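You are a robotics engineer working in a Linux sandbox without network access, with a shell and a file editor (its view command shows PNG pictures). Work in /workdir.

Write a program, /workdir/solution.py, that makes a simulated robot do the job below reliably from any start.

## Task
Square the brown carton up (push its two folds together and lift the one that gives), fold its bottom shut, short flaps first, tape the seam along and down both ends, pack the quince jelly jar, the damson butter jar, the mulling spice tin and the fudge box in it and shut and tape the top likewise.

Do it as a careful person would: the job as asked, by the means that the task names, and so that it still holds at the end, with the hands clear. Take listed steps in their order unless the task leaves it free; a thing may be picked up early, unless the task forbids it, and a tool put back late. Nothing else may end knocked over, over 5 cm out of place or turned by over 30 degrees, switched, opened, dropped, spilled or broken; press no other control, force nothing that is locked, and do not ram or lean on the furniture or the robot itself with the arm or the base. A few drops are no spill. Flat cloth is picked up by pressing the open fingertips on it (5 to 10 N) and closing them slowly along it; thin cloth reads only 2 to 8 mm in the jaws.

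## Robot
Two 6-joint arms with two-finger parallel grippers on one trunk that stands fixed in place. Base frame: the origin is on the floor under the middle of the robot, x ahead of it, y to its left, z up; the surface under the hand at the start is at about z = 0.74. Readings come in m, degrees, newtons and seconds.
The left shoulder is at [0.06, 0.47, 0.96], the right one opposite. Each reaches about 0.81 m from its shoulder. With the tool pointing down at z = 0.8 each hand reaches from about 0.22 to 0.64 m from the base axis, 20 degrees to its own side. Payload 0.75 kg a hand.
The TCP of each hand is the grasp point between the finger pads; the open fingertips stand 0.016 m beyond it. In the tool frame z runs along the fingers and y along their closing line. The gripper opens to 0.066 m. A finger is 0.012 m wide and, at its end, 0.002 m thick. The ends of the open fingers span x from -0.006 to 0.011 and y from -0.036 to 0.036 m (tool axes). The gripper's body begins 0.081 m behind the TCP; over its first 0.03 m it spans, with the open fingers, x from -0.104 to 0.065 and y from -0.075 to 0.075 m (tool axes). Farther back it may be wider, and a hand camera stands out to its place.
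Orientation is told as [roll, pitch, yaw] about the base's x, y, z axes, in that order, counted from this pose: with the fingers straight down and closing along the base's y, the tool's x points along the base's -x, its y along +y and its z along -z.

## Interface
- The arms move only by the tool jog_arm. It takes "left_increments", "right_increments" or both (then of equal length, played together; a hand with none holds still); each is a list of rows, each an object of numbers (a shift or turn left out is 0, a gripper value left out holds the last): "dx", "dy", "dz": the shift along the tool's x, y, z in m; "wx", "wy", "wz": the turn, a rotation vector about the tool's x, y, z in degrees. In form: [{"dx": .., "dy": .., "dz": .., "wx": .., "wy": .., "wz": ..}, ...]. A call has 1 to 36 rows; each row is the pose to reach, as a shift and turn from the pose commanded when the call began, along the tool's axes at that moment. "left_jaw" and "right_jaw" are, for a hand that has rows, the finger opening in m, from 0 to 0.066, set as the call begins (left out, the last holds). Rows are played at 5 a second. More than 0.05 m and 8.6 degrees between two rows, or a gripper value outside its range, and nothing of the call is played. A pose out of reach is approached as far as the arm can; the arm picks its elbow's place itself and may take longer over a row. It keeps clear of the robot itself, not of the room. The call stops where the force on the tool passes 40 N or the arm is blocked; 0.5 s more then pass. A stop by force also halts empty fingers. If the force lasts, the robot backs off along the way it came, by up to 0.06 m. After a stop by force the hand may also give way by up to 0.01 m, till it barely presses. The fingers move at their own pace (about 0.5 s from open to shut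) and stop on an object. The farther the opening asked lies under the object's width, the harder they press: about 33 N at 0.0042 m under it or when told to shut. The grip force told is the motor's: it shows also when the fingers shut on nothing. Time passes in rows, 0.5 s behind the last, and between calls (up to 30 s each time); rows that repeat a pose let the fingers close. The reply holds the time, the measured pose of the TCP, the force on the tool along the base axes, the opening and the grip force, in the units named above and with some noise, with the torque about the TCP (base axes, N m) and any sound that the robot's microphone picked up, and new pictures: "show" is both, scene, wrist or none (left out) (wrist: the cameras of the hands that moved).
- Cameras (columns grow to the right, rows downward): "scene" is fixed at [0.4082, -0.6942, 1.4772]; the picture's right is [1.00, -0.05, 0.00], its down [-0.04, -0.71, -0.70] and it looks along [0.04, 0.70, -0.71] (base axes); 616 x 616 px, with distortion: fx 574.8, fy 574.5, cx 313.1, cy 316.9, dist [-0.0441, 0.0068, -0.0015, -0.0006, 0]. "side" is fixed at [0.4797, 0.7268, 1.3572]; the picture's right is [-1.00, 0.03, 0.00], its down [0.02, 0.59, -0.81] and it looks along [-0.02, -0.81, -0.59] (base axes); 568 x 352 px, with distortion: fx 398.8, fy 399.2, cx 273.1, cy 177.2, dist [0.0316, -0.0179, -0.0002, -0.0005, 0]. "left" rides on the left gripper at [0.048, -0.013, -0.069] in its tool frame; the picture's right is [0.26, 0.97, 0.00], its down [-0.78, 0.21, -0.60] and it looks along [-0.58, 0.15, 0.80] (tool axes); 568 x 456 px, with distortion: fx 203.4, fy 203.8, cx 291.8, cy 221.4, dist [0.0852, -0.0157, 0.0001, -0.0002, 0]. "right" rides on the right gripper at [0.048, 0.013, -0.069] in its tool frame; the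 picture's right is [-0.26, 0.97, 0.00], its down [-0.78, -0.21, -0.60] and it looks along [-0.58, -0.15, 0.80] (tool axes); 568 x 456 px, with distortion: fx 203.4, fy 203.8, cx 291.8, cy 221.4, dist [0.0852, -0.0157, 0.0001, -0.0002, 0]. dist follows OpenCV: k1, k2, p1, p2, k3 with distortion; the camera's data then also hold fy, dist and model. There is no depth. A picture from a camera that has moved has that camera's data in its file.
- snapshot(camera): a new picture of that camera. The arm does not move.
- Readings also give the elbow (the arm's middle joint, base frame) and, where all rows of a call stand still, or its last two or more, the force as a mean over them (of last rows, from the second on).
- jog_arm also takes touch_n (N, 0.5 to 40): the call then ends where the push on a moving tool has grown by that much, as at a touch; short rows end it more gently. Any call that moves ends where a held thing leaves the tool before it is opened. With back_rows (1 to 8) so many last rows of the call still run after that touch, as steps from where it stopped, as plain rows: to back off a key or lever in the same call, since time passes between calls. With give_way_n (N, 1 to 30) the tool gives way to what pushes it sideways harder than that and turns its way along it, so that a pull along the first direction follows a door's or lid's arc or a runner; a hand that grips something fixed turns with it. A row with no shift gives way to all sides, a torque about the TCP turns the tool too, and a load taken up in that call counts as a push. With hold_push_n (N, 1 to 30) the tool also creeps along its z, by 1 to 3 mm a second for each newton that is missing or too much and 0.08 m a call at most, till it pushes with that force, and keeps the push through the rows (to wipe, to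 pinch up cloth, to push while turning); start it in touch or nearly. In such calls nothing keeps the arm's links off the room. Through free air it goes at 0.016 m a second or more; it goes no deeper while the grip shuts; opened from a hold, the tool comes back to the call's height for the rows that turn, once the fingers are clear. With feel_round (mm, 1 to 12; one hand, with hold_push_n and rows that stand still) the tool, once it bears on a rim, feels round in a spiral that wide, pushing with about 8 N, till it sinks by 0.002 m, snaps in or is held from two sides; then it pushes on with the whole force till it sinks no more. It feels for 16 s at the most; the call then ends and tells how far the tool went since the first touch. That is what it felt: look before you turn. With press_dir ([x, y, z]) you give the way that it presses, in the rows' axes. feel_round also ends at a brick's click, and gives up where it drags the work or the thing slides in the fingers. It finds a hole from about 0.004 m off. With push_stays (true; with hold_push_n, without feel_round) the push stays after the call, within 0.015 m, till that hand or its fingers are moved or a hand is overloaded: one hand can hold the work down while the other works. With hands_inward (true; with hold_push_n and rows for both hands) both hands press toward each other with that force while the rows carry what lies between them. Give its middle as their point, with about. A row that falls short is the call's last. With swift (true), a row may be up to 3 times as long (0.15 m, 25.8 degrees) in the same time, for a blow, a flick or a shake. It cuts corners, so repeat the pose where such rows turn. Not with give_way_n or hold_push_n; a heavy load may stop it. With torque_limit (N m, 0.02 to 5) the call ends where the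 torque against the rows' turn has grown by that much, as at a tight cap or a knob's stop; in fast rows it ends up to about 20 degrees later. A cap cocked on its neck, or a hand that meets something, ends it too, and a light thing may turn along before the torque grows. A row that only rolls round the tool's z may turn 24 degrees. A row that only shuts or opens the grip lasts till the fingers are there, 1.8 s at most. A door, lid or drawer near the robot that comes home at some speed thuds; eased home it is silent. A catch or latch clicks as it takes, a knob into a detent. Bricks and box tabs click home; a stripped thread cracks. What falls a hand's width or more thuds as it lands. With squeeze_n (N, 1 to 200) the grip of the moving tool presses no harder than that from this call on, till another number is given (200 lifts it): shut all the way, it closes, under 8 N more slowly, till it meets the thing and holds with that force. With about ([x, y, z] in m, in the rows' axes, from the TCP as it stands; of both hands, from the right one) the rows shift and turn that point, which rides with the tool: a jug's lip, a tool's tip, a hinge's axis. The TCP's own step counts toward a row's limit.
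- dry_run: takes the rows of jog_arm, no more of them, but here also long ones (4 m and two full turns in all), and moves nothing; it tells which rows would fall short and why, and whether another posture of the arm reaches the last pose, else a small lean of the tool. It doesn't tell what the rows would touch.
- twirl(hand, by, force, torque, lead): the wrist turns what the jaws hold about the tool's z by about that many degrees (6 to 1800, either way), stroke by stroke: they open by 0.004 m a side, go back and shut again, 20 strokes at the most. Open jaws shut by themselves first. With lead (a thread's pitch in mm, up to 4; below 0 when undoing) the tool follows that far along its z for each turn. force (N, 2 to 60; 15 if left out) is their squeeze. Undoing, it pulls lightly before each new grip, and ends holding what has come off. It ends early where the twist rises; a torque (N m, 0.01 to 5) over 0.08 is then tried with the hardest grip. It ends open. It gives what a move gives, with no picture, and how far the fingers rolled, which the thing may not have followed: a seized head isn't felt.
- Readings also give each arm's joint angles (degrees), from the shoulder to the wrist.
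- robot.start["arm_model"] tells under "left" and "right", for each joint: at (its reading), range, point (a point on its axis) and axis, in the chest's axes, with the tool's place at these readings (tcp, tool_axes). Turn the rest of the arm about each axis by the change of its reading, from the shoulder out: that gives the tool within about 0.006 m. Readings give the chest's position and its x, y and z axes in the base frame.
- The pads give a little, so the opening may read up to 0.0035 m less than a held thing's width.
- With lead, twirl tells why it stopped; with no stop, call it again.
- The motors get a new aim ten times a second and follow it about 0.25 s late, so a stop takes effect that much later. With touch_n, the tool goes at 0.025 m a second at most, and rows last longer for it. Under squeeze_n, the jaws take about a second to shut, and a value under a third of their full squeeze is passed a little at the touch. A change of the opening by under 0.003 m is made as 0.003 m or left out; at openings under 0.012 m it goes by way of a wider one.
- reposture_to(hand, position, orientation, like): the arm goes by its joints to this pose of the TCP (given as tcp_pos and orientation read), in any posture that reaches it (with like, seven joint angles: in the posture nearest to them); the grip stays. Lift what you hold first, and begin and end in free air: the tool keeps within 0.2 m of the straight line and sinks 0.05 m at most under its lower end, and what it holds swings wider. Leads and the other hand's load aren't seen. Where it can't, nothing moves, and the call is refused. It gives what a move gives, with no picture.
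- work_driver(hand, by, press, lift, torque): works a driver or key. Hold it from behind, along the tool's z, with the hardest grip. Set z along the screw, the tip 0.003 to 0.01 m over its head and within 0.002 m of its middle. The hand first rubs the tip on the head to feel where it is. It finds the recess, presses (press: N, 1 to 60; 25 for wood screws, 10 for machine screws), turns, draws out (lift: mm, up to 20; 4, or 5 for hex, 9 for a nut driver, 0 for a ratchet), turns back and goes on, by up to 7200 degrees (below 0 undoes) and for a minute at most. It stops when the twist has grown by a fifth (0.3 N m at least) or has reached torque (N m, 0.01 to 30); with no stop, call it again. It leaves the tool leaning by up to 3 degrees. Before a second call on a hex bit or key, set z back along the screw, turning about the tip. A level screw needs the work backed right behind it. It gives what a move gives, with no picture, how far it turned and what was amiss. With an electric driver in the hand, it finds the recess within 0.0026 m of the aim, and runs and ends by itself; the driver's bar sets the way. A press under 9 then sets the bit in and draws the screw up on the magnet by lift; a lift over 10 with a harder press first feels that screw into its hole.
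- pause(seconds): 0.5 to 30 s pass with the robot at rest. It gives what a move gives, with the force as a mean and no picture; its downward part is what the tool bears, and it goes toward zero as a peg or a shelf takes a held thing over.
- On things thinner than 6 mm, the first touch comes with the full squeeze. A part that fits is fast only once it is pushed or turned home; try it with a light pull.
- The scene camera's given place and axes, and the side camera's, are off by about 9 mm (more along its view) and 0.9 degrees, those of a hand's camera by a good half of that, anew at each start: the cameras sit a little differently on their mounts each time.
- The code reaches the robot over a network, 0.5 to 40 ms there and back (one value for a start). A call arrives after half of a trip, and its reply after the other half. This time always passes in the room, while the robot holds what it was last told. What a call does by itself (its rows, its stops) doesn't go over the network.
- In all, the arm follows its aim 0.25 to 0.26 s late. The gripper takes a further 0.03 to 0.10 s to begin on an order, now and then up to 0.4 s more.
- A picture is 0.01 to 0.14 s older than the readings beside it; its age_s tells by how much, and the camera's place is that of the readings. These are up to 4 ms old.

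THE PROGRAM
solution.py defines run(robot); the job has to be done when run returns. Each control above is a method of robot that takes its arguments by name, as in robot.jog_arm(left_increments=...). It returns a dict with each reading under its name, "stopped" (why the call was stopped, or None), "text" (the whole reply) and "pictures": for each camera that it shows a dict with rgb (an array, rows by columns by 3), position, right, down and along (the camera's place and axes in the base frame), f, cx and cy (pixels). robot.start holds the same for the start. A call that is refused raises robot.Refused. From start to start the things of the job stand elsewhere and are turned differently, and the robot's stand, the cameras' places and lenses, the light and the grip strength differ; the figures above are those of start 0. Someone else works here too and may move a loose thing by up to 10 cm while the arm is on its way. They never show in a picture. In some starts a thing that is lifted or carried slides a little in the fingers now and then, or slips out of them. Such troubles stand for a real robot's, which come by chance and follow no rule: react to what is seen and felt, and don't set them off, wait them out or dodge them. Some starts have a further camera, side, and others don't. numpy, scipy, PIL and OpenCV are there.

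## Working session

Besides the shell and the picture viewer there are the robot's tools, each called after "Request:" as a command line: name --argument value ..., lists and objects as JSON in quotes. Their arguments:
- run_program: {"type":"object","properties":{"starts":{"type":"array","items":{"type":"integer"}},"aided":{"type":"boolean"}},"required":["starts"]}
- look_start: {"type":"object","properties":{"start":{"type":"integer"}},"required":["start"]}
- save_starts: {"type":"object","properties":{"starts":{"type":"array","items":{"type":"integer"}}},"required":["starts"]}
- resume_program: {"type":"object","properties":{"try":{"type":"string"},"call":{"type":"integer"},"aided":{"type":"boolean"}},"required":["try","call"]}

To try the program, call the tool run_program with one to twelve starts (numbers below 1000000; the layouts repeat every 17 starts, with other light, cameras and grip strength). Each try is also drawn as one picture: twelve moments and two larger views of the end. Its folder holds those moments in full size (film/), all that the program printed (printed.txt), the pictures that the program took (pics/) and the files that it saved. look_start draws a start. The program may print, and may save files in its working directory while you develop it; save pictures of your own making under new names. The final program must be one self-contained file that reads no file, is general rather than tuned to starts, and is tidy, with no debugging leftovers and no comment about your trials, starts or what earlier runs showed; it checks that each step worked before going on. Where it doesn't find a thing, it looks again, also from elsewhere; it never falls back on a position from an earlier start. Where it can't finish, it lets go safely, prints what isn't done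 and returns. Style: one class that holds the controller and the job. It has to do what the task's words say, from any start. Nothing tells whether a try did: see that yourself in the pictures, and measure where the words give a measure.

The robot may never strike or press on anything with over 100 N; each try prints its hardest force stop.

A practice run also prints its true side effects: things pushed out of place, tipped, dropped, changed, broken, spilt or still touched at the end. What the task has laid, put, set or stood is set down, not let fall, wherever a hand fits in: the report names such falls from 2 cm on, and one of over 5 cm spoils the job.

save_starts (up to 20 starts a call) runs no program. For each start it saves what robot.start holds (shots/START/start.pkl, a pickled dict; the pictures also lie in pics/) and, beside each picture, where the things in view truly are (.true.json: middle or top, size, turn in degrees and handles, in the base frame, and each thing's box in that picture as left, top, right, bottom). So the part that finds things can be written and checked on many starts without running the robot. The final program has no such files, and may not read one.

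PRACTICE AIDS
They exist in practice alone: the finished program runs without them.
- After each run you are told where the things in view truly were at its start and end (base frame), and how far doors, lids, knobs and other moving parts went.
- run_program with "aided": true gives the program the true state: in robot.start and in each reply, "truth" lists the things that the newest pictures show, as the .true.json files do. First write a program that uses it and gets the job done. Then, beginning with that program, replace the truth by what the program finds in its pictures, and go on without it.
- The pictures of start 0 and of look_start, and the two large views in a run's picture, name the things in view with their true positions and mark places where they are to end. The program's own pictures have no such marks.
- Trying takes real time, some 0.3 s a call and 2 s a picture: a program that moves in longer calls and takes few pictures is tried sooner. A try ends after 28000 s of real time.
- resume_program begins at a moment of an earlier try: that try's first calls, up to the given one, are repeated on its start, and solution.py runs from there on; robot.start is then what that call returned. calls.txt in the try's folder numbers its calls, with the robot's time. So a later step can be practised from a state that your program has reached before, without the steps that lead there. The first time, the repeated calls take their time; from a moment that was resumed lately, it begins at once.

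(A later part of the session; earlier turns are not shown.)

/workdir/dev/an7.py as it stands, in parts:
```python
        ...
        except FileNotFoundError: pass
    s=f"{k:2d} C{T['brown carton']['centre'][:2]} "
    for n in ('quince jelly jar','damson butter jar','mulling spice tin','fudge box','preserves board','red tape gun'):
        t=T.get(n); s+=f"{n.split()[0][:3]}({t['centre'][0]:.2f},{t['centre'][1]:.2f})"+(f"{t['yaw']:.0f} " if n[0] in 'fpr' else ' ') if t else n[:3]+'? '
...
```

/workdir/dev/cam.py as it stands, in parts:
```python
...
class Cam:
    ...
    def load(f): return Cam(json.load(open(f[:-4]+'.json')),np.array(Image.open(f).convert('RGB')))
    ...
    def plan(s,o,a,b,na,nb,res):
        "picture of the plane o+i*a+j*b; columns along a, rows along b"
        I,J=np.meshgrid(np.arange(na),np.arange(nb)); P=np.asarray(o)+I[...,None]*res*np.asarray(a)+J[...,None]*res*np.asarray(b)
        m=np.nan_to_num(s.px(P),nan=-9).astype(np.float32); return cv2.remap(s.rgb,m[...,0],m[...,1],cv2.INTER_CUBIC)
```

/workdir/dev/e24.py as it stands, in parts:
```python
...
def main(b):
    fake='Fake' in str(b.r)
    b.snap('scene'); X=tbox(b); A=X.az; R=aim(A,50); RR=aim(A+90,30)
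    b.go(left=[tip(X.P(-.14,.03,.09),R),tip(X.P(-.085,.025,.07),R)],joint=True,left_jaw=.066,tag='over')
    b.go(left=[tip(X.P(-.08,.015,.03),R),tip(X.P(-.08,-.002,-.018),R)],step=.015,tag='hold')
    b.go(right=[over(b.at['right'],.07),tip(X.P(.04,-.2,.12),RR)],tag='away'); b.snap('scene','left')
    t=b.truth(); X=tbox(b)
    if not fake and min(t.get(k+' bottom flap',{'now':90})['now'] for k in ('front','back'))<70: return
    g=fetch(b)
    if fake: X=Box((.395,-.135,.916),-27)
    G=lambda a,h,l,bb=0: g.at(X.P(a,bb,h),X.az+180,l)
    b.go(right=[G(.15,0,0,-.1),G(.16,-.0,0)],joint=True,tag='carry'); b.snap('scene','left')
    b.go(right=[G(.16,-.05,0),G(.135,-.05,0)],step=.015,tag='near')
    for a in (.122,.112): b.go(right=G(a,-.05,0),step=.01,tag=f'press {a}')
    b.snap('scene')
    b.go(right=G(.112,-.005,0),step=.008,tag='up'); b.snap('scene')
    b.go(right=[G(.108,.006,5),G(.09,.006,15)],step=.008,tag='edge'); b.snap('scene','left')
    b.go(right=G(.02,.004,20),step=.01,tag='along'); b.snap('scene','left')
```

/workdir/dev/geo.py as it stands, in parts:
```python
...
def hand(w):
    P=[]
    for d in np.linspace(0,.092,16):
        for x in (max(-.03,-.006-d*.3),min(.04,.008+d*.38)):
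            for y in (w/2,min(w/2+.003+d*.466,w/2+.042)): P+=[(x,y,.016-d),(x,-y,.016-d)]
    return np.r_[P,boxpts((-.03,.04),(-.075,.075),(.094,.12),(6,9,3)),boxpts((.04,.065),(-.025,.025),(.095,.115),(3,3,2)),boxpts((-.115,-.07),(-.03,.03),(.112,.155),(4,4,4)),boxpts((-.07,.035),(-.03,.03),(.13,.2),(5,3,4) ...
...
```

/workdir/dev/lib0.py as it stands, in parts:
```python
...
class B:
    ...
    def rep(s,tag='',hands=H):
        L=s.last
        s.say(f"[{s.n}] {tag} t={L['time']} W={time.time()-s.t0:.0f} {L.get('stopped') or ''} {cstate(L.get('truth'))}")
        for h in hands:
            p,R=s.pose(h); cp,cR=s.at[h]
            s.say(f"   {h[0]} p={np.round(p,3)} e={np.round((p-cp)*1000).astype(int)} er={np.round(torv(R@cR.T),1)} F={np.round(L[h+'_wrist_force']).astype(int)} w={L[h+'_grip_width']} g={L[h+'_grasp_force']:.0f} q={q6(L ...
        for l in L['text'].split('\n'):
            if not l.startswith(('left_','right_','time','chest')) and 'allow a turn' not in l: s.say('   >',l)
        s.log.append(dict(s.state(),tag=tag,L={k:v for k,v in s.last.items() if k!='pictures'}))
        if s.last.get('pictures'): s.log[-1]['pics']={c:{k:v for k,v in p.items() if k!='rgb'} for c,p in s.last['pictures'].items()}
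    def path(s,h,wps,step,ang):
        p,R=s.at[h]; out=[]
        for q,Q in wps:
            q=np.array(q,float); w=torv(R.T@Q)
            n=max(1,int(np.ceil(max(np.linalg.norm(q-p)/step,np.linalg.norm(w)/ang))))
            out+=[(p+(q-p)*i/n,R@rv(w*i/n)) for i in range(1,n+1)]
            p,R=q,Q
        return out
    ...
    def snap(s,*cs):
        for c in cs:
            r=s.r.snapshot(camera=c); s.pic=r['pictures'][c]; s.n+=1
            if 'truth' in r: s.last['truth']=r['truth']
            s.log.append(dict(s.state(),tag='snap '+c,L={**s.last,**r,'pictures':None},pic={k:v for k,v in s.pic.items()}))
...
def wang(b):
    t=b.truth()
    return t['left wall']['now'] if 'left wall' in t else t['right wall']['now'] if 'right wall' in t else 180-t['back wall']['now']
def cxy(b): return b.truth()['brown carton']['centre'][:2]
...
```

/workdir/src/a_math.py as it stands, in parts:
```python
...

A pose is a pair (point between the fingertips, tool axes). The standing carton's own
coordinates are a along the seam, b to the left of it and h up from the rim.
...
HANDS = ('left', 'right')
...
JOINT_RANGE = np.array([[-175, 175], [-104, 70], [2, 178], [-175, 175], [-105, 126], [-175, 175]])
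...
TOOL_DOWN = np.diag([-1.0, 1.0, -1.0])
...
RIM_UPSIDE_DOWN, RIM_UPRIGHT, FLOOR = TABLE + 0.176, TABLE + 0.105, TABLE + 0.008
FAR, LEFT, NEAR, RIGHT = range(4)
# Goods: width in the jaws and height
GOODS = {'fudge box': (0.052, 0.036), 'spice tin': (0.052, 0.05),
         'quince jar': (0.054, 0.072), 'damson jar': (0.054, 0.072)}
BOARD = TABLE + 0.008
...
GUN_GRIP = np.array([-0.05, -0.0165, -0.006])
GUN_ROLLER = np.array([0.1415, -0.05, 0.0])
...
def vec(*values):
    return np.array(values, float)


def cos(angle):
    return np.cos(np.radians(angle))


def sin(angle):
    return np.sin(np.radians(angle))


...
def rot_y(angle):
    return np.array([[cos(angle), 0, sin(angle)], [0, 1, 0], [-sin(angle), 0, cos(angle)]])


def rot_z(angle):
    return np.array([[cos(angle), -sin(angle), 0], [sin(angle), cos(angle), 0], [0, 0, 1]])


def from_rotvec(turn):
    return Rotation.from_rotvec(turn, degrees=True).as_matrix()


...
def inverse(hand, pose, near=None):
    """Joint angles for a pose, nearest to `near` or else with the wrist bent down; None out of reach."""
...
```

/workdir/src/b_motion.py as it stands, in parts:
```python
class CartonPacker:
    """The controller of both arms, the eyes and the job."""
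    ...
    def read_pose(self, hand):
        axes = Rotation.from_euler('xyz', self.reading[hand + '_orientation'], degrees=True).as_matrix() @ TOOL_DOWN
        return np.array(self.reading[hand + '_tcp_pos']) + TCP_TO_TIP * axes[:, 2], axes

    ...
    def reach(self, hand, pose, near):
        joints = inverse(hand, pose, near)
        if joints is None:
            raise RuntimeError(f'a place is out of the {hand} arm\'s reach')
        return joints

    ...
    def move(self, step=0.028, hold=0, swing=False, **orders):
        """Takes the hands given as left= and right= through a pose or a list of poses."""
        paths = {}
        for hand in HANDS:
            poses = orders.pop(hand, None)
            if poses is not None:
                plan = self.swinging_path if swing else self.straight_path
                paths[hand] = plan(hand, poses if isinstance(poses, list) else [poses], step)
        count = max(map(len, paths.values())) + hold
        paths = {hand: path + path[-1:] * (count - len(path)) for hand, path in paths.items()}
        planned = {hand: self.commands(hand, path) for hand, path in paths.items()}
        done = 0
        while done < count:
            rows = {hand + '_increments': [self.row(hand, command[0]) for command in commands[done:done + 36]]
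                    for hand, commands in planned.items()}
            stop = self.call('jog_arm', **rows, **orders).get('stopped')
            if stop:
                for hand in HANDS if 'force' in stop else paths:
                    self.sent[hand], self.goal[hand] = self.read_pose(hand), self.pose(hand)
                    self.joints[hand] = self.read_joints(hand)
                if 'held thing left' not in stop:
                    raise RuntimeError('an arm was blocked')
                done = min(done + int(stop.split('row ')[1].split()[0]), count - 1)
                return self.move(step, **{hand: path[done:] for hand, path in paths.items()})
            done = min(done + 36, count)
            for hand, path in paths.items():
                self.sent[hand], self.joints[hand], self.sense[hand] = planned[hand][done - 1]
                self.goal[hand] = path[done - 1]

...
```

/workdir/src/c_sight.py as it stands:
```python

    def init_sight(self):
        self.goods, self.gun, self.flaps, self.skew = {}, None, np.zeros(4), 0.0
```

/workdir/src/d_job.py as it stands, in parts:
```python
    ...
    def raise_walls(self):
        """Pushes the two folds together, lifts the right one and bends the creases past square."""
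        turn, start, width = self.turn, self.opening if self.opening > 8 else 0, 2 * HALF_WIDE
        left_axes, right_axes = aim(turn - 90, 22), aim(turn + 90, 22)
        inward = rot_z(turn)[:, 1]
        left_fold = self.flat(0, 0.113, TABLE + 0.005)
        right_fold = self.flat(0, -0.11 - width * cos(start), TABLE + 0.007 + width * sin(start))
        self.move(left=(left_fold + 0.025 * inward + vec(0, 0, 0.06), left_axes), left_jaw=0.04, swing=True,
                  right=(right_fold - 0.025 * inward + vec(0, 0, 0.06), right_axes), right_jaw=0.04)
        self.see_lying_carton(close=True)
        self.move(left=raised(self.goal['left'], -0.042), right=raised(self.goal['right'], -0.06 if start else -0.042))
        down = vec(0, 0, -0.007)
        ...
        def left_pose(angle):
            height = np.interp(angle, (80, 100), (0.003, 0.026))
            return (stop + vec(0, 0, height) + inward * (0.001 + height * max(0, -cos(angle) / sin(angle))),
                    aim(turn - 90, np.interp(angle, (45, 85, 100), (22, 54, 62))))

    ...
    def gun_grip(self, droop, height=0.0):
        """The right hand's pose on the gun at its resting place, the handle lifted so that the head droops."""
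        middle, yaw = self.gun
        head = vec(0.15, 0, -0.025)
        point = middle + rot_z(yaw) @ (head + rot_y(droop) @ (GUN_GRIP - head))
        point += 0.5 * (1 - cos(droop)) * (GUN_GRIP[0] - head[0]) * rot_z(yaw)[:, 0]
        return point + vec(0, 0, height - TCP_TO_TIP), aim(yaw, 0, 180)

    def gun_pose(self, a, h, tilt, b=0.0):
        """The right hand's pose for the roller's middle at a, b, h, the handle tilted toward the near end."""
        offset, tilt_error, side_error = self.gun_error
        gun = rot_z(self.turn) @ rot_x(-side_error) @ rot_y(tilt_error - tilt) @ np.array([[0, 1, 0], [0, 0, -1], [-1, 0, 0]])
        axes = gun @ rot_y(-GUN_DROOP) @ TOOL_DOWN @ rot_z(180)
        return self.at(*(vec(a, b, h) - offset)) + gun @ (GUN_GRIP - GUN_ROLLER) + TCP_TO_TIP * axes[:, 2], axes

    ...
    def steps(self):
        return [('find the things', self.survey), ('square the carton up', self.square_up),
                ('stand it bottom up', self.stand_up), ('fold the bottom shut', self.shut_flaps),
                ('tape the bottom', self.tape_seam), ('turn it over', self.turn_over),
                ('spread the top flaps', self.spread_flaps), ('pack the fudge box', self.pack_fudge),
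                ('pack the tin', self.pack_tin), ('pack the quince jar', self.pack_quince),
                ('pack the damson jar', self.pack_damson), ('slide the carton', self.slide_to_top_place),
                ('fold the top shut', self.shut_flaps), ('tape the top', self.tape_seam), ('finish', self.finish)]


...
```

```bash
cd /workdir/src && python3 - <<'E'
s=open('d_job.py').read()
s=s.replace("""        point += 0.5 * (1 - cos(droop)) * (GUN_GRIP[0] - head[0]) * rot_z(yaw)[:, 0]\n""","")
open('d_job.py','w').write(s)
E
cat > w_dev.py <<'E'


# ======================================================================== development wrapper
import glob, os, pickle, time, traceback


def rpy_of(axes):
    return Rotation.from_matrix(axes @ TOOL_DOWN).as_euler('xyz', degrees=True)


def true_standing(T):
    c = T['brown carton']; A = (c['yaw'] + 90) % 180 - 90; P = {'front': np.array(c['centre'][:2])}
    for k in ('left', 'right', 'back'):
        for n, f in ((k + ' wall', 'centre'), (k + ' bottom flap', 'pivot'), (k + ' top flap', 'pivot')):
            if n in T: P[k] = np.array(T[n][f][:2]); break
    if 'back' in P: m = (P['front'] + P['back']) / 2
    elif 'left' in P and 'right' in P: m = (P['left'] + P['right']) / 2
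    else: m = np.array(T['inside']['top'][:2])
    d = rot_z(-A)[:2, :2] @ (P['front'] - m); skew = np.degrees(np.arctan(d[0] / d[1]))
    flaps = {}
    for n, t in T.items():
        if 'flap' in n and t['pivot'][2] > c['centre'][2]:
            d = rot_z(-A)[:2, :2] @ (np.array(t['pivot'][:2]) - m)
            flaps[(FAR if d[0] > 0 else NEAR) if n.split()[0] in ('left', 'right') else (LEFT if d[1] > 0 else RIGHT)] = t['now']
    return m, A, skew, flaps


def true_opening(T):
    return T['left wall']['now'] if 'left wall' in T else T['right wall']['now'] if 'right wall' in T else 180 - T['back wall']['now'] if 'back wall' in T else np.nan


def true_roller(T, centre, turn, rim):
    t = T.get('red tape gun')
    if not t or 'handles' not in t: return None
    M = rot_z(turn); d = M.T @ (vec(*t['handles'][0]) - vec(*t['centre'])); c = M.T @ (vec(*t['centre']) - vec(*centre, rim))
    lam = np.degrees(np.arctan2(-d[0], d[2]) - np.arctan2(.0165, .093)); side = t['tilt'] - 90
    z = -.1415 * cos(lam) - .05 * sin(lam)
    return c + vec(.1415 * sin(lam) - .05 * cos(lam), -z * sin(side), z * cos(side)), lam, side


TRUE_NAME = {'fudge box': 'fudge box', 'spice tin': 'mulling spice tin', 'quince jar': 'quince jelly jar', 'damson jar': 'damson butter jar'}


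class Logged(CartonPacker):
    KEEP = ('robot', 'out', 'log', 'reading', 'began', 'looks', 'T')

    def __init__(self, robot):
        self.n = 0; self.out = open('out.txt', 'w'); self.log = []; self.looks = []; self.began = time.time(); self.T = {}; self.first = 0
        self.note_truth(robot.start)
        super().__init__(robot)
        if robot.start['time'] > 0:
            key = self.key(robot.start)
            for f in sorted(glob.glob('/workdir/runs/*/states.pkl'))[::-1]:
                S = pickle.load(open(f, 'rb'))
                near = [k for k in S if k[0] == key[0] and np.abs(np.subtract(k, key)).max() < 0.0006]
                if near:
                    self.__dict__.update(S[near[0]]); self.say('resumed', f, self.first); break
            else:
                raise SystemExit('no state for ' + str(key))

    @staticmethod
    def key(r): return (round(r['time'], 1), *r['left_tcp_pos'], *r['right_tcp_pos'])

    def say(self, *a): print(*a, file=self.out, flush=True)

    def note_truth(self, reply):
        if 'truth' in reply: self.T = {t['name'].replace('brown carton ', ''): t for t in reply['truth']}

    def truth_text(self):
        T, o = self.T, ''
        if 'brown carton' in T:
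            c = T['brown carton']
            if 60 < c['tilt'] < 120:
                try:
                    m, A, sk, fl = true_standing(T)
                    o += f"S({m[0]*1000:.0f},{m[1]*1000:.0f},{c['centre'][2]*1000:.0f}) A{A:.0f} t{c['tilt']} sk{sk:.0f} " + ' '.join('FLNR'[k] + f'{v:.0f}' for k, v in sorted(fl.items()))
                except Exception: o += 'S?'
            else: o += f"C({c['centre'][0]*1000:.0f},{c['centre'][1]*1000:.0f},{c['centre'][2]*1000:.0f}) y{c['yaw']:.0f} t{c['tilt']} th{true_opening(T):.0f}"
        return o

    def call(self, control, **arguments):
        reply = super().call(control, **arguments); self.n += 1; self.note_truth(reply)
        self.log.append(dict(n=self.n, control=control, L={k: v for k, v in reply.items() if k != 'pictures'}))
        if control == 'jog_arm': self.pending = [h for h in HANDS if h + '_increments' in arguments]
        return reply

    def move(self, *a, **k):
        import sys
        f = sys._getframe(1)
        while f.f_code.co_name in ('move', 'grip', 'feel'): f = f.f_back
        n = len(self.sounds)
        try: super().move(*a, **k)
        finally:
            L = self.reading; s = f"[{self.n}] {f.f_code.co_name}:{f.f_lineno} t={L['time']} {self.truth_text()}"
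            for h in HANDS:
                if k.get(h) is not None: s += f" |{h[0]} e={np.round(self.lag(h)*1000).astype(int)} F={np.round(L[h+'_wrist_force']).astype(int)} w={L[h+'_grip_width']*1000:.0f}"
            if self.sounds[n:]: s += ' HEARD ' + ','.join(self.sounds[n:])
            if L.get('stopped'): s += ' STOP ' + L['stopped'][:90]
            self.say(s + self.extra())
            self.log[-1]['goal'] = dict(self.goal); self.log[-1]['at'] = (f.f_code.co_name, f.f_lineno)

    def extra(self):
        s = ''
        if getattr(self, 'gun_error', None) is not None and self.T.get('red tape gun', {}).get('tilt', 0) > 65:
            r = true_roller(self.T, self.centre, self.turn, self.rim)
            if r: s += f" roller{np.round(r[0]*1000).astype(int)} l{r[1]:.0f} s{r[2]}"
        elif self.T.get('red tape gun', {}).get('tilt', 0) > 1: t = self.T['red tape gun']; s += f" G{t['centre']} y{t['yaw']} t{t['tilt']}"
        for k, n in TRUE_NAME.items():
            t = self.T.get(n)
            if t and (t['foot_top_z'][0] > .7495 or t['tilt'] > 1): s += f" {k[:3]}{np.round(np.array(t['centre'])*1000).astype(int)}t{t['tilt']}"
        return s

    def work(self):
        S = {}; steps = self.steps()
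        try:
            for i in range(self.first, min(len(steps), LAST + 1)):
                self.first = i
                if self.n:
                    S[self.key(self.reading)] = pickle.loads(pickle.dumps({k: v for k, v in self.__dict__.items() if k not in self.KEEP}))
                    pickle.dump(S, open('states.pkl', 'wb'))
                self.say(f'=== {i} {steps[i][0]} call={self.n} t={self.reading["time"]} W={time.time()-self.began:.0f}')
                steps[i][1]()
            self.say('=== END', self.reading['time'])
        except Exception:
            self.say('=== FAILED', traceback.format_exc()[-900:])
            if 'Fake' in str(self.robot): raise
            for c in self.robot.start['pictures']: self.call('snapshot', camera=c)
        finally:
            pickle.dump(self.log, open('log.pkl', 'wb')); pickle.dump(self.looks, open('looks.pkl', 'wb'))


class Aided(Logged):
    """Perception by the true state; takes the pictures for later work on the eyes."""

    def shoot(self, tag, *cams):
        import sys
        f = sys._getframe(2); T = {}; pics = {}
        for c in cams:
            if c == 'side' and not self.has_side: continue
            r = self.call('snapshot', camera=c); T.update(self.T)
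            p = r['pictures'][c]; pics[c] = {k: v for k, v in p.items() if k != 'rgb'}
            if 'rgb' in p: pics[c]['sum'] = int(p['rgb'].sum())
        self.T = T
        self.looks.append(dict(tag=tag, at=(f.f_code.co_name, f.f_lineno), step=self.first, n=self.n, T=T, pics=pics, L={k: v for k, v in self.reading.items() if k not in ('pictures', 'truth')},
                               goal=dict(self.goal), sense=dict(self.sense), belief={k: pickle.loads(pickle.dumps(getattr(self, k, None))) for k in ('centre', 'turn', 'rim', 'opening', 'flaps', 'skew', 'goods', 'gun')}))
        return T

    def init_sight(self):
        super().init_sight(); self.has_side = 'side' in self.robot.start['pictures']; self.packed = set()

    def find_flat_carton(self): self.see_lying_carton()

    def see_lying_carton(self, close=False):
        T = self.shoot('lying', 'left', 'right', 'side', 'scene'); c = T['brown carton']
        self.centre, self.turn, self.opening = np.array(c['centre'][:2]), c['yaw'] + 90, true_opening(T)

    def see_standing_carton(self, close=False):
        T = self.shoot('standing', 'left', 'right', 'side', 'scene')
        self.centre, self.turn, self.skew, flaps = true_standing(T)
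        for k, v in flaps.items(): self.flaps[k] = v
        self.say('   see', self.truth_text(), self.inside_text())

    def inside_text(self):
        s = ''
        for k, n in TRUE_NAME.items():
            t = self.T.get(n)
            if t:
                d = rot_z(-self.turn) @ (vec(*t['centre']) - vec(*self.centre, FLOOR))
                if abs(d[0]) < .12 and abs(d[1]) < .08: s += f" {k[:3]}{np.round(d*1000).astype(int)}t{t['tilt']}"
        return s

    def find_goods(self):
        T = self.shoot('goods', 'left', 'scene')
        for k, n in TRUE_NAME.items():
            if n in T and (k in self.goods or self.first == 0): self.goods[k] = (np.array(T[n]['centre'][:2]), T[n]['yaw'])

    def find_gun(self):
        T = self.shoot('gun', 'right', 'scene')
        if 'red tape gun' in T: t = T['red tape gun']; self.gun = (np.array(t['centre']), t['yaw']); self.say('   gun', t['centre'], t['yaw'], t['tilt'])

    def see_roller(self, a, h, pressed=False):
        T = self.shoot('roller', 'left', 'right', 'side', 'scene'); r = true_roller(T, self.centre, self.turn, self.rim)
        if r is None or 'Fake' in str(self.robot): return
        off, dl, ds = self.gun_error
        if pressed: self.gun_error = off + vec(0, r[0][1], 0), dl, ds + r[2]
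        else: self.gun_error = off + r[0] - vec(a, 0, h), dl + r[1], ds + r[2]
        self.say('   gun_error', np.round(self.gun_error[0] * 1000), np.round(self.gun_error[1:]))

    def see_tape(self): self.shoot('tape', 'left', 'right', 'side', 'scene')


LAST = 99


def run(robot):
    Aided(robot).work()
E
cat > build.sh <<'E'
#!/bin/bash
cd /workdir/src; cat a_math.py b_motion.py c_sight.py d_job.py ${W:-w_dev.py} > /workdir/solution.py
[ -n "$LAST" ] && sed -i "s/^LAST = .*/LAST = $LAST/" /workdir/solution.py
python3 -m py_compile /workdir/solution.py
E
cat > fake2.py <<'E'
"offline reach and clearance check of solution.py with an ideal robot"
import sys,os,json,pickle,importlib.util,numpy as np
sys.path.insert(0,'/workdir/dev'); import geo
from scipy.spatial import cKDTree
sp=importlib.util.spec_from_file_location('sol','/workdir/solution.py'); S=importlib.util.module_from_spec(sp); sp.loader.exec_module(S)
from scipy.spatial.transform import Rotation as Rot
np.set_printoptions(precision=3,suppress=True,linewidth=200)
GUN={0:(.543,-.572,-13),1:(.472,-.578,21),4:(.427,-.459,17)}
try: GUN.update({int(k):v for k,v in json.load(open('/workdir/src/guns.json')).items()})
except FileNotFoundError: pass
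class Fake:
    def __init__(s,k):
        s.start=pickle.load(open(f'/workdir/shots/{k}/start.pkl','rb'))
    def snapshot(s,camera): return {'pictures':{camera:{}}}
class Job(S.Aided):
    def setup(s,k):
        s.k=k; s.warn={}; T={}
        for c in ('scene','side','left','right'):
            try:
                for t in json.load(open(f'/workdir/shots/{k}/pics/000_{c}.true.json'))['things']: T[t['name']]=t
            except FileNotFoundError: pass
        s.T0=T; s.w={h:.066 for h in S.HANDS}; s.t=0; s.cx=T['brown carton']['centre'][0]; s.opened=False
    def flag(s,what,v):
        f=sys._getframe(1)
        while f.f_code.co_name in ('move','grip','feel','commands','flag'): f=f.f_back
        key=(s.first,f.f_code.co_name,f.f_lineno,what); s.warn[key]=min(s.warn.get(key,1e9),round(v))
    def pose(s,h): return s.goal[h] if hasattr(s,'goal') else s.read_pose(h)
    def lag(s,h): return np.zeros(3)
    def width(s,h): return {2:.003,4:.022,13:.022}.get(s.first,.052)
    def feel(s,steps,lag,tries):
        n=1
        s.move(**{h:(s.goal[h][0]+(2 if s.first==1 else 4)*d,s.goal[h][1]) for h,d in steps.items()}); s.t+=2.5; return True
    def squeeze(s,lag): s.t+=3; return -.01
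    def call(s,control,**a):
        s.n+=1; s.log.append({})
        if control=='jog_arm':
            for h in S.HANDS:
                if h+'_jaw' in a: s.w[h]=a[h+'_jaw']
                if h+'_increments' in a:
                    r=np.array([[0]*6]+[list(x.values()) for x in a[h+'_increments']]); n=len(r)-1
                    assert np.linalg.norm(np.diff(r[:,:3],axis=0),axis=1).max()<.05,'row too long'
                    R=Rot.from_rotvec(r[:,3:],degrees=True); assert np.degrees((R[:-1].inv()*R[1:]).magnitude()).max()<8.6,'row turns too far'
            s.t+=n*.2+.55
        if control=='reposture_to': s.t+=2.5
        s.reading['time']=round(s.t,1); return {}
    def commands(s,h,path):
        r=super().commands(h,path); Q=np.array([s.joints[h]]+[c[1] for c in r]); s.cur=getattr(s,'cur',{}); s.cur[h]=path
        if s.first:
            m=np.abs(np.diff(Q,axis=0)).max()
            if m>15: s.flag(h+' fast joint',-m)
        m=np.minimum(Q-S.JOINT_RANGE[:,0],S.JOINT_RANGE[:,1]-Q)
        if m.min()<6: s.flag(h+f' limit q{m.min(0).argmin()+1}',m.min())
        if Q[:,2].min()<24: s.flag(h+' stretched',Q[:,2].min())
        if np.abs(Q[:,4]).min()<12: s.flag(h+' wrist straight',np.abs(Q[:,4]).min())
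        G=geo.hand(s.w[h])-[0,0,.016]; body=G[G[:,2]<-.05]
        for p,R in path:
            P=p+body@R.T
            d=P[:,2].min()-.74
            if d<.015: s.flag(h+' table',d*1000)
            d=np.hypot(np.maximum(P[:,0]-.18,0),np.maximum(P[:,2]-.833,0)).min()
            if d<.02: s.flag(h+' platform',d*1000)
            m=(np.abs(P[:,1]-s.T0['brown carton']['centre'][1]-.05)<.28)&(P[:,2]<1.05)
            d=((s.cx+.17-P[m,0])*.906+(P[m,2]-.74)*.42).min() if m.any() else 1
            if d<.02: s.flag(h+' leaflet',d*1000)
            P=p+G@R.T
            for n,(c,y) in s.goods.items():
                if s.first>=7 and n==list(S.GOODS)[s.first-7 if s.first<11 else 0]: continue
                d=np.hypot(np.maximum(np.linalg.norm(P[:,:2]-c,axis=1)-(.036 if n[0]=='f' else .027),0),np.maximum(P[:,2]-.748-S.GOODS[n][1],0)).min()
                if d<.012: s.flag(h+' '+n,d*1000)
        return r
    def move(s,*a,**k):
        s.cur={}; old=dict(s.goal); S.CartonPacker.move(s,*a,**k)
        n=max(len(v) for v in s.cur.values()); P={h:s.cur.get(h,[old[h]]*n) for h in S.HANDS}
        for i in range(n):
            C=[P[h][i][0]+(geo.hand(s.w[h])-[0,0,.016])@P[h][i][1].T for h in S.HANDS]
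            d=cKDTree(C[0]).query(C[1])[0].min()
            if d<.03: s.flag('hands',d*1000)
    def see_lying_carton(s,close=False):
        s.centre,s.turn=np.array(s.T0['brown carton']['centre'][:2]),0
        if s.first==1 and not close: s.opened=True
        s.opening=48 if s.opened else 2
    def see_standing_carton(s,close=False):
        if s.first==2: s.skew=18
        if s.first==6: s.flaps=np.array([0,-60,0,-60.])
        if s.first==3 and sys._getframe(1).f_code.co_name=='fold_long_flaps': s.flaps[1]=39
    def find_goods(s):
        if s.first==0: s.goods={k:(np.array(s.T0[n]['centre'][:2]),s.T0[n]['yaw']) for k,n in S.TRUE_NAME.items()}
    def find_gun(s):
        c=s.T0['brown carton']['centre']; g=GUN.get(s.k,(c[0]+.06,max(c[1]-.43,-.62),5)); s.gun=(np.array([g[0],g[1],.769]),g[2])
    def see_roller(s,*a,**k): pass
    def see_tape(s): pass
os.makedirs('/tmp/fk',exist_ok=True); os.chdir('/tmp/fk'); W={}
for k in map(int,sys.argv[1:] or range(17)):
    j=Job(Fake(k)); j.setup(k)
    try: j.work(); print(k,'ok',round(j.t),end='; ')
    except Exception as e:
        import traceback; tb=[f for f in traceback.extract_tb(e.__traceback__) if f.name not in ('move','commands','reach','work','swinging_path','<module>','call')]
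        print(k,'FAIL step',j.first,e,[(f.name,f.lineno) for f in tb])
    for key,v in j.warn.items(): W.setdefault(key,[]).append((k,v))
print()
for key in sorted(W):
    v=W[key]; print(*key,':',' '.join(f'{a}:{b}' for a,b in v) if len(v)<6 else f'{len(v)} layouts, worst {min(v,key=lambda x:x[1])}')
E
bash build.sh; time python3 fake2.py 0 1 10
```

```text
0 FAIL step 1 a place is out of the left arm's reach [('square_up', 311), ('raise_walls', 334)]
1 FAIL step 5 a place is out of the left arm's reach [('turn_over', 591)]
10 FAIL step 1 a place is out of the left arm's reach [('square_up', 311), ('raise_walls', 331)]

1 raise_walls 334 left limit q2 : 0:1
1 raise_walls 362 left fast joint : 1:-15
2 stand_up 374 right platform : 1:13
2 stand_up 375 right platform : 1:7
2 stand_up 376 right platform : 1:11
2 stand_up 387 right fast joint : 1:-15
2 stand_up 395 hands : 1:11
3 fold_long_flaps 456 hands : 1:24
3 fold_long_flaps 472 left fast joint : 1:-25
3 fold_short_flaps 427 hands : 1:20
3 twist_left_flap_in 440 hands : 1:27
3 twist_left_flap_in 441 hands : 1:25
real	0m3.086s
user	0m2.657s
sys	0m0.141s
```

```bash
cd /workdir/src && python3 - <<'E'
s=open('d_job.py').read()
s=s.replace("aim(turn - 90, 22), aim(turn + 90, 22)","aim(turn - 90, 48), aim(turn + 90, 22)").replace("(45, 85, 100), (22, 54, 62)","(80, 100), (48, 62)")
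open('d_job.py','w').write(s)
s=open('fake2.py').read()
s=s.replace("    def commands(s,h,path):","""    def reach(s,h,pose,near):
        q=S.inverse(h,pose,near)
        if q is None:
            import lib0
            raise RuntimeError(f'{h} {pose[0]} z{pose[1][:,2]} q={lib0.ik(h,pose[0]-.016*pose[1][:,2],pose[1],near)}')
        return q
    def commands(s,h,path):""")
open('fake2.py','w').write(s)
E
bash build.sh; time python3 fake2.py
```

```text
0 FAIL step 2 right [ 0.497 -0.09   0.991] z[-0.  0. -1.] q=None [('stand_up', 387)]
1 FAIL step 5 left [ 0.43  -0.066  0.96 ] z[-0.324 -0.665 -0.673] q=None [('turn_over', 591)]
2 FAIL step 1 left [ 0.47  -0.104  0.749] z[ 0.    -0.743 -0.669] q=[ 45.258  70.833  40.454  50.46   42.714 -75.221] [('square_up', 311), ('raise_walls', 334)]
3 FAIL step 5 left [ 0.43  -0.066  0.96 ] z[-0.324 -0.665 -0.673] q=None [('turn_over', 591)]
4 FAIL step 5 left [ 0.43  -0.066  0.96 ] z[-0.324 -0.665 -0.673] q=None [('turn_over', 591)]
5 FAIL step 5 left [ 0.43  -0.066  0.96 ] z[-0.324 -0.665 -0.673] q=None [('turn_over', 591)]
6 FAIL step 5 left [ 0.43  -0.066  0.96 ] z[-0.324 -0.665 -0.673] q=None [('turn_over', 591)]
7 FAIL step 2 right [ 0.497 -0.09   0.991] z[-0.  0. -1.] q=None [('stand_up', 387)]
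8 FAIL step 5 left [ 0.43  -0.066  0.96 ] z[-0.324 -0.665 -0.673] q=None [('turn_over', 591)]
9 FAIL step 5 left [ 0.43  -0.066  0.96 ] z[-0.324 -0.665 -0.673] q=None [('turn_over', 591)]
10 FAIL step 5 left [ 0.43  -0.066  0.96 ] z[-0.324 -0.665 -0.673] q=None [('turn_over', 591)]
11 FAIL step 5 left [ 0.43  -0.066  0.96 ] z[-0.324 -0.665 -0.673] q=None [('turn_over', 591)]
12 FAIL step 5 left [ 0.43  -0.066  0.96 ] z[-0.324 -0.665 -0.673] q=None [('turn_over', 591)]
13 FAIL step 5 left [ 0.43  -0.066  0.96 ] z[-0.324 -0.665 -0.673] q=None [('turn_over', 591)]
14 FAIL step 2 right [ 0.497 -0.09   0.991] z[-0.  0. -1.] q=None [('stand_up', 387)]
15 FAIL step 5 left [ 0.43  -0.066  0.96 ] z[-0.324 -0.665 -0.673] q=None [('turn_over', 591)]
16 FAIL step 5 left [ 0.43  -0.066  0.96 ] z[-0.324 -0.665 -0.673] q=None [('turn_over', 591)]

1 raise_walls 327 left damson jar : 16:0
1 raise_walls 327 left fudge box : 4:8 8:8 16:0
1 raise_walls 329 left damson jar : 16:0
1 raise_walls 329 left fudge box : 4:0 8:0 16:0
1 raise_walls 331 left damson jar : 16:1
1 raise_walls 331 left fudge box : 4:5 8:4 16:0
1 raise_walls 331 left limit q2 : 2:6
1 raise_walls 334 left fudge box : 16:0
1 raise_walls 334 left limit q2 : 2:0 10:5 13:5
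1 raise_walls 354 left limit q2 : 10:5 13:5
1 raise_walls 356 left fudge box : 16:4
1 raise_walls 360 left fudge box : 16:10
1 raise_walls 362 left fast joint : 13 layouts, worst (6, -19)
2 stand_up 374 right platform : 13 layouts, worst (3, 11)
2 stand_up 375 right platform : 13 layouts, worst (3, 0)
2 stand_up 376 right platform : 13 layouts, worst (3, 7)
2 stand_up 387 left fast joint : 15:-16
2 stand_up 387 right fast joint : 11 layouts, worst (10, -19)
2 stand_up 395 hands : 13 layouts, worst (1, 11)
3 fold_long_flaps 456 hands : 13 layouts, worst (1, 24)
3 fold_long_flaps 472 left fast joint : 13 layouts, worst (1, -25)
3 fold_short_flaps 427 hands : 13 layouts, worst (1, 20)
3 twist_left_flap_in 440 hands : 13 layouts, worst (1, 27)
3 twist_left_flap_in 441 hands : 13 layouts, worst (1, 25)
4 put_gun_back 512 right limit q6 : 11:2
4 put_gun_back 513 right limit q6 : 11:2
4 put_gun_back 515 right limit q6 : 11:3
4 put_gun_back 516 right limit q6 : 11:3
4 take_gun 499 right limit q6 : 11:3
4 take_gun 501 right limit q6 : 11:3
4 take_gun 503 right limit q6 : 11:3
4 take_gun 504 right limit q6 : 11:3
4 take_gun 507 right limit q6 : 11:2
4 take_gun 508 right limit q6 : 11:2
4 tape_seam 521 right limit q6 : 11:2
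4 tape_seam 522 right limit q6 : 11:2
5 turn_over 573 right limit q6 : 11:3
real	0m30.003s
user	0m27.337s
sys	0m0.149s
```

```bash
cd /workdir/src && cat > t1.py <<'E'
import sys,importlib.util,numpy as np
sys.path.insert(0,'/workdir/dev'); import lib0
exec(open('a_math.py').read())
np.set_printoptions(precision=0,suppress=True,linewidth=200)
def gp(c,A,rim,a,h,tilt,droop,spin,b=0):
    gun = rot_z(A) @ rot_y(- tilt) @ np.array([[0, 1, 0], [0, 0, -1], [-1, 0, 0]])
    axes = gun @ rot_y(-droop) @ TOOL_DOWN @ rot_z(spin)
    return vec(*c,rim)+rot_z(A)@vec(a,b,h) + gun @ (GUN_GRIP - GUN_ROLLER), axes
for c,A,rim in (((.385,-.12),-22,.916),((.385,-.13),-33,.845)):
  for droop in (48,):
    for spin in (0,180):
        print(c,A,droop,spin)
        for a,h,t in ((.15,.035,0),(.097,-.055,0),(.06,0,0),(-.02,0,22),(-.1,-.01,53),(-.1,-.065,60),(-.11,-.06,30),(-.16,.07,35)):
            p,R=gp(c,A,rim,a,h,t,droop,spin); print('   ',a,h,t,lib0.ik('right',p,R),lib0.ik('right',p,R,flip=True))
E
python3 t1.py; cd ../dev; python3 mont.py n=6 ../shots/{0,1,2,3,4,5,6,7,8,9,10,11,12,13,14,15,16}/pics/000_right.png
```

```text
(0.385, -0.12) -22 48 0
    0.15 0.035 0 [ 20.  27.  45.  30.  78. 134.] [  20.   27.   45. -150.  -78.  -46.]
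    0.097 -0.055 0 [ 25.  16.  80.  34.  56. 124.] [  25.   16.   80. -146.  -56.  -56.]
    0.06 0 0 [ 28.  11.  77.  29.  61. 133.] [  28.   11.   77. -151.  -61.  -47.]
    -0.02 0 22 [ 58.  -7. 101. -14.  41. 169.] [ 58.  -7. 101. 166. -41. -11.]
    -0.1 -0.01 53 [  98.    6.  107.  -70.   64. -140.] [ 98.   6. 107. 110. -64.  40.]
    -0.1 -0.065 60 [ 101.   16.  111.  -79.   67. -126.] [101.  16. 111. 101. -67.  54.]
    -0.11 -0.06 30 [  82.   -3.  111.  -50.   43. -148.] [ 82.  -3. 111. 130. -43.  32.]
    -0.16 0.07 35 [  94.   -1.   86.  -47.   69. -160.] [ 94.  -1.  86. 133. -69.  20.]
(0.385, -0.12) -22 48 180
    0.15 0.035 0 [ 20.  27.  45.  30.  78. -46.] [  20.   27.   45. -150.  -78.  134.]
    0.097 -0.055 0 [ 25.  16.  80.  34.  56. -56.] [  25.   16.   80. -146.  -56.  124.]
    0.06 0 0 [ 28.  11.  77.  29.  61. -47.] [  28.   11.   77. -151.  -61.  133.]
    -0.02 0 22 [ 58.  -7. 101. -14.  41. -11.] [ 58.  -7. 101. 166. -41. 169.]
    -0.1 -0.01 53 [ 98.   6. 107. -70.  64.  40.] [  98.    6.  107.  110.  -64. -140.]
    -0.1 -0.065 60 [101.  16. 111. -79.  67.  54.] [ 101.   16.  111.  101.  -67. -126.]
    -0.11 -0.06 30 [ 82.  -3. 111. -50.  43.  32.] [  82.   -3.  111.  130.  -43. -148.]
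    -0.16 0.07 35 [ 94.  -1.  86. -47.  69.  20.] [  94.   -1.   86.  133.  -69. -160.]
(0.385, -0.13) -33 48 0
    0.15 0.035 0 [ 18.  14.  79.  31.  56. 131.] [  18.   14.   79. -149.  -56.  -49.]
    0.097 -0.055 0 [ 24.  12. 100.  37.  37. 123.] [  24.   12.  100. -143.  -37.  -57.]
    0.06 0 0 [ 29.   6.  98.  28.  42. 136.] [  29.    6.   98. -152.  -42.  -44.]
    -0.02 0 22 [  62.   -2.  109.  -36.   35. -161.] [ 62.  -2. 109. 144. -35.  19.]
    -0.1 -0.01 53 [  95.   22.   98.  -71.   69. -129.] [ 95.  22.  98. 109. -69.  51.]
    -0.1 -0.065 60 [  98.   34.   97.  -76.   72. -121.] [ 98.  34.  97. 104. -72.  59.]
    -0.11 -0.06 30 [  83.   10.  109.  -61.   46. -126.] [ 83.  10. 109. 119. -46.  54.]
    -0.16 0.07 35 [  93.   11.   85.  -52.   69. -145.] [ 93.  11.  85. 128. -69.  35.]
(0.385, -0.13) -33 48 180
    0.15 0.035 0 [ 18.  14.  79.  31.  56. -49.] [  18.   14.   79. -149.  -56.  131.]
    0.097 -0.055 0 [ 24.  12. 100.  37.  37. -57.] [  24.   12.  100. -143.  -37.  123.]
    0.06 0 0 [ 29.   6.  98.  28.  42. -44.] [  29.    6.   98. -152.  -42.  136.]
    -0.02 0 22 [ 62.  -2. 109. -36.  35.  19.] [  62.   -2.  109.  144.  -35. -161.]
    -0.1 -0.01 53 [ 95.  22.  98. -71.  69.  51.] [  95.   22.   98.  109.  -69. -129.]
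    -0.1 -0.065 60 [ 98.  34.  97. -76.  72.  59.] [  98.   34.   97.  104.  -72. -121.]
    -0.11 -0.06 30 [ 83.  10. 109. -61.  46.  54.] [  83.   10.  109.  119.  -46. -126.]
    -0.16 0.07 35 [ 93.  11.  85. -52.  69.  35.] [  93.   11.   85.  128.  -69. -145.]
17
```

View /tmp/m.png

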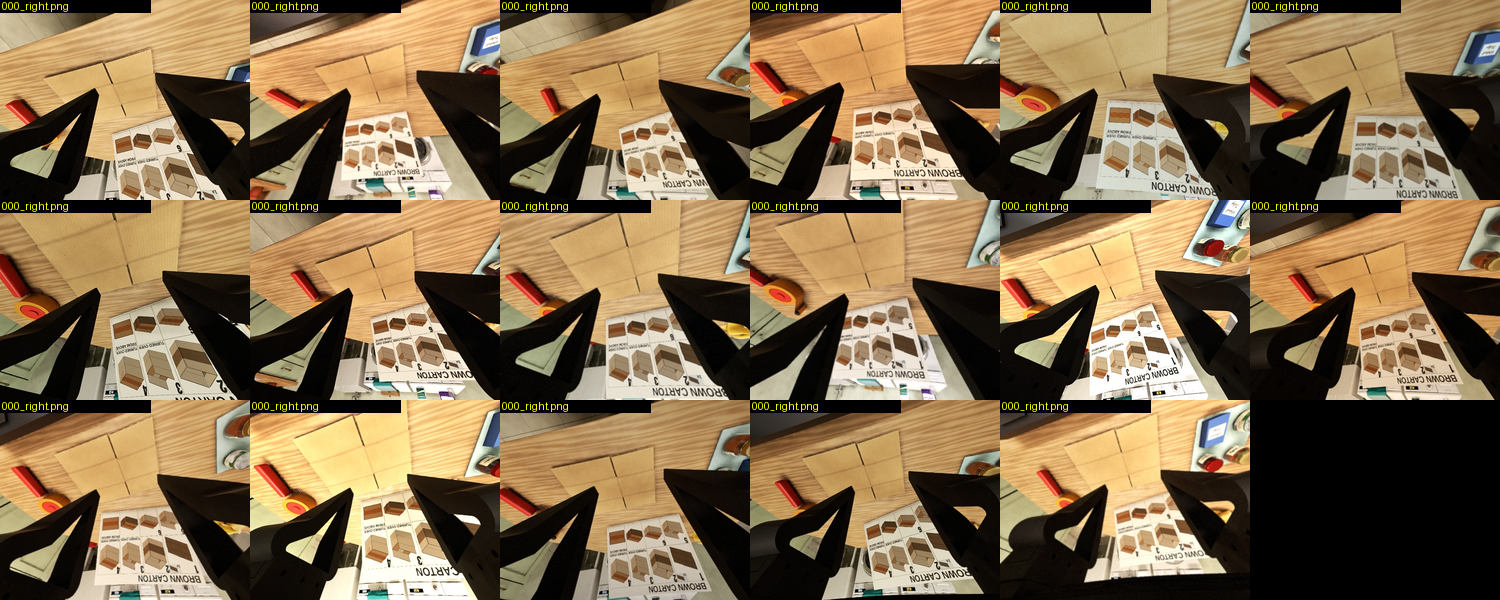

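```bash
cd /workdir/src && cat > t2.py <<'E'
import sys,json,numpy as np,cv2
sys.path.insert(0,'/workdir/dev'); from cam import Cam
G={}
for k in range(17):
    c=Cam.load(f'/workdir/shots/{k}/pics/000_right.png'); I=c.plan((.2,-.85,.772),(1,0,0),(0,1,0),250,250,.002).astype(float)
    m=((I[...,0]>2.6*I[...,1])&(I[...,0]>60)&(I[...,1]<1.9*I[...,2]+8)).astype(np.uint8)
    n,lab,st,ce=cv2.connectedComponentsWithStats(m); i=1+st[1:,4].argmax(); y,x=np.nonzero(lab==i); P=np.c_[x,y]*.002+[.2,-.85]
    mu=P.mean(0); d=np.linalg.svd(P-mu)[2][0]; d*=np.sign(d[0]); e=mu+d*((P-mu)@d).min(); ce=e+d*.153+np.array([-d[1],d[0]])*.0165
    yaw=np.degrees(np.arctan2(d[1],d[0])); g=e+d*.103; q1=np.degrees(np.arctan2(g[1]+.47,g[0]-.06))
    G[k]=[round(ce[0],3),round(ce[1],3),round(yaw)]; print(k,G[k],'q1',round(q1),'rel',round(yaw-q1),st[i,4])
G.update({0:(.543,-.572,-13),1:(.472,-.578,21),4:(.427,-.459,17)}); json.dump(G,open('guns.json','w'))
E
python3 t2.py
```

```text
0 [np.float64(0.54), np.float64(-0.587), -25] q1 -15 rel -11 1454
1 [np.float64(0.446), np.float64(-0.561), 30] q1 -20 rel 51 1701
2 [np.float64(0.519), np.float64(-0.603), -27] q1 -17 rel -10 1373
3 [np.float64(0.416), np.float64(-0.614), -13] q1 -26 rel 13 1602
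4 [np.float64(0.518), np.float64(-0.329), 43] q1 12 rel 30 736
5 [np.float64(0.471), np.float64(-0.565), -13] q1 -16 rel 3 1721
6 [np.float64(0.448), np.float64(-0.558), -35] q1 -12 rel -23 1326
7 [np.float64(0.496), np.float64(-0.399), -7] q1 9 rel -16 1249
8 [np.float64(0.51), np.float64(-0.555), -6] q1 -14 rel 8 1533
9 [np.float64(0.496), np.float64(-0.504), 27] q1 -10 rel 37 708
10 [np.float64(0.454), np.float64(-0.727), -25] q1 -36 rel 12 2016
11 [np.float64(0.457), np.float64(-0.353), -4] q1 17 rel -21 585
12 [np.float64(0.433), np.float64(-0.591), -11] q1 -22 rel 11 1450
13 [np.float64(0.462), np.float64(-0.628), -11] q1 -25 rel 15 1110
14 [np.float64(0.505), np.float64(-0.639), -1] q1 -25 rel 24 2258
15 [np.float64(0.449), np.float64(-0.486), -18] q1 -3 rel -16 1421
16 [np.float64(0.462), np.float64(-0.556), -5] q1 -16 rel 11 918
```

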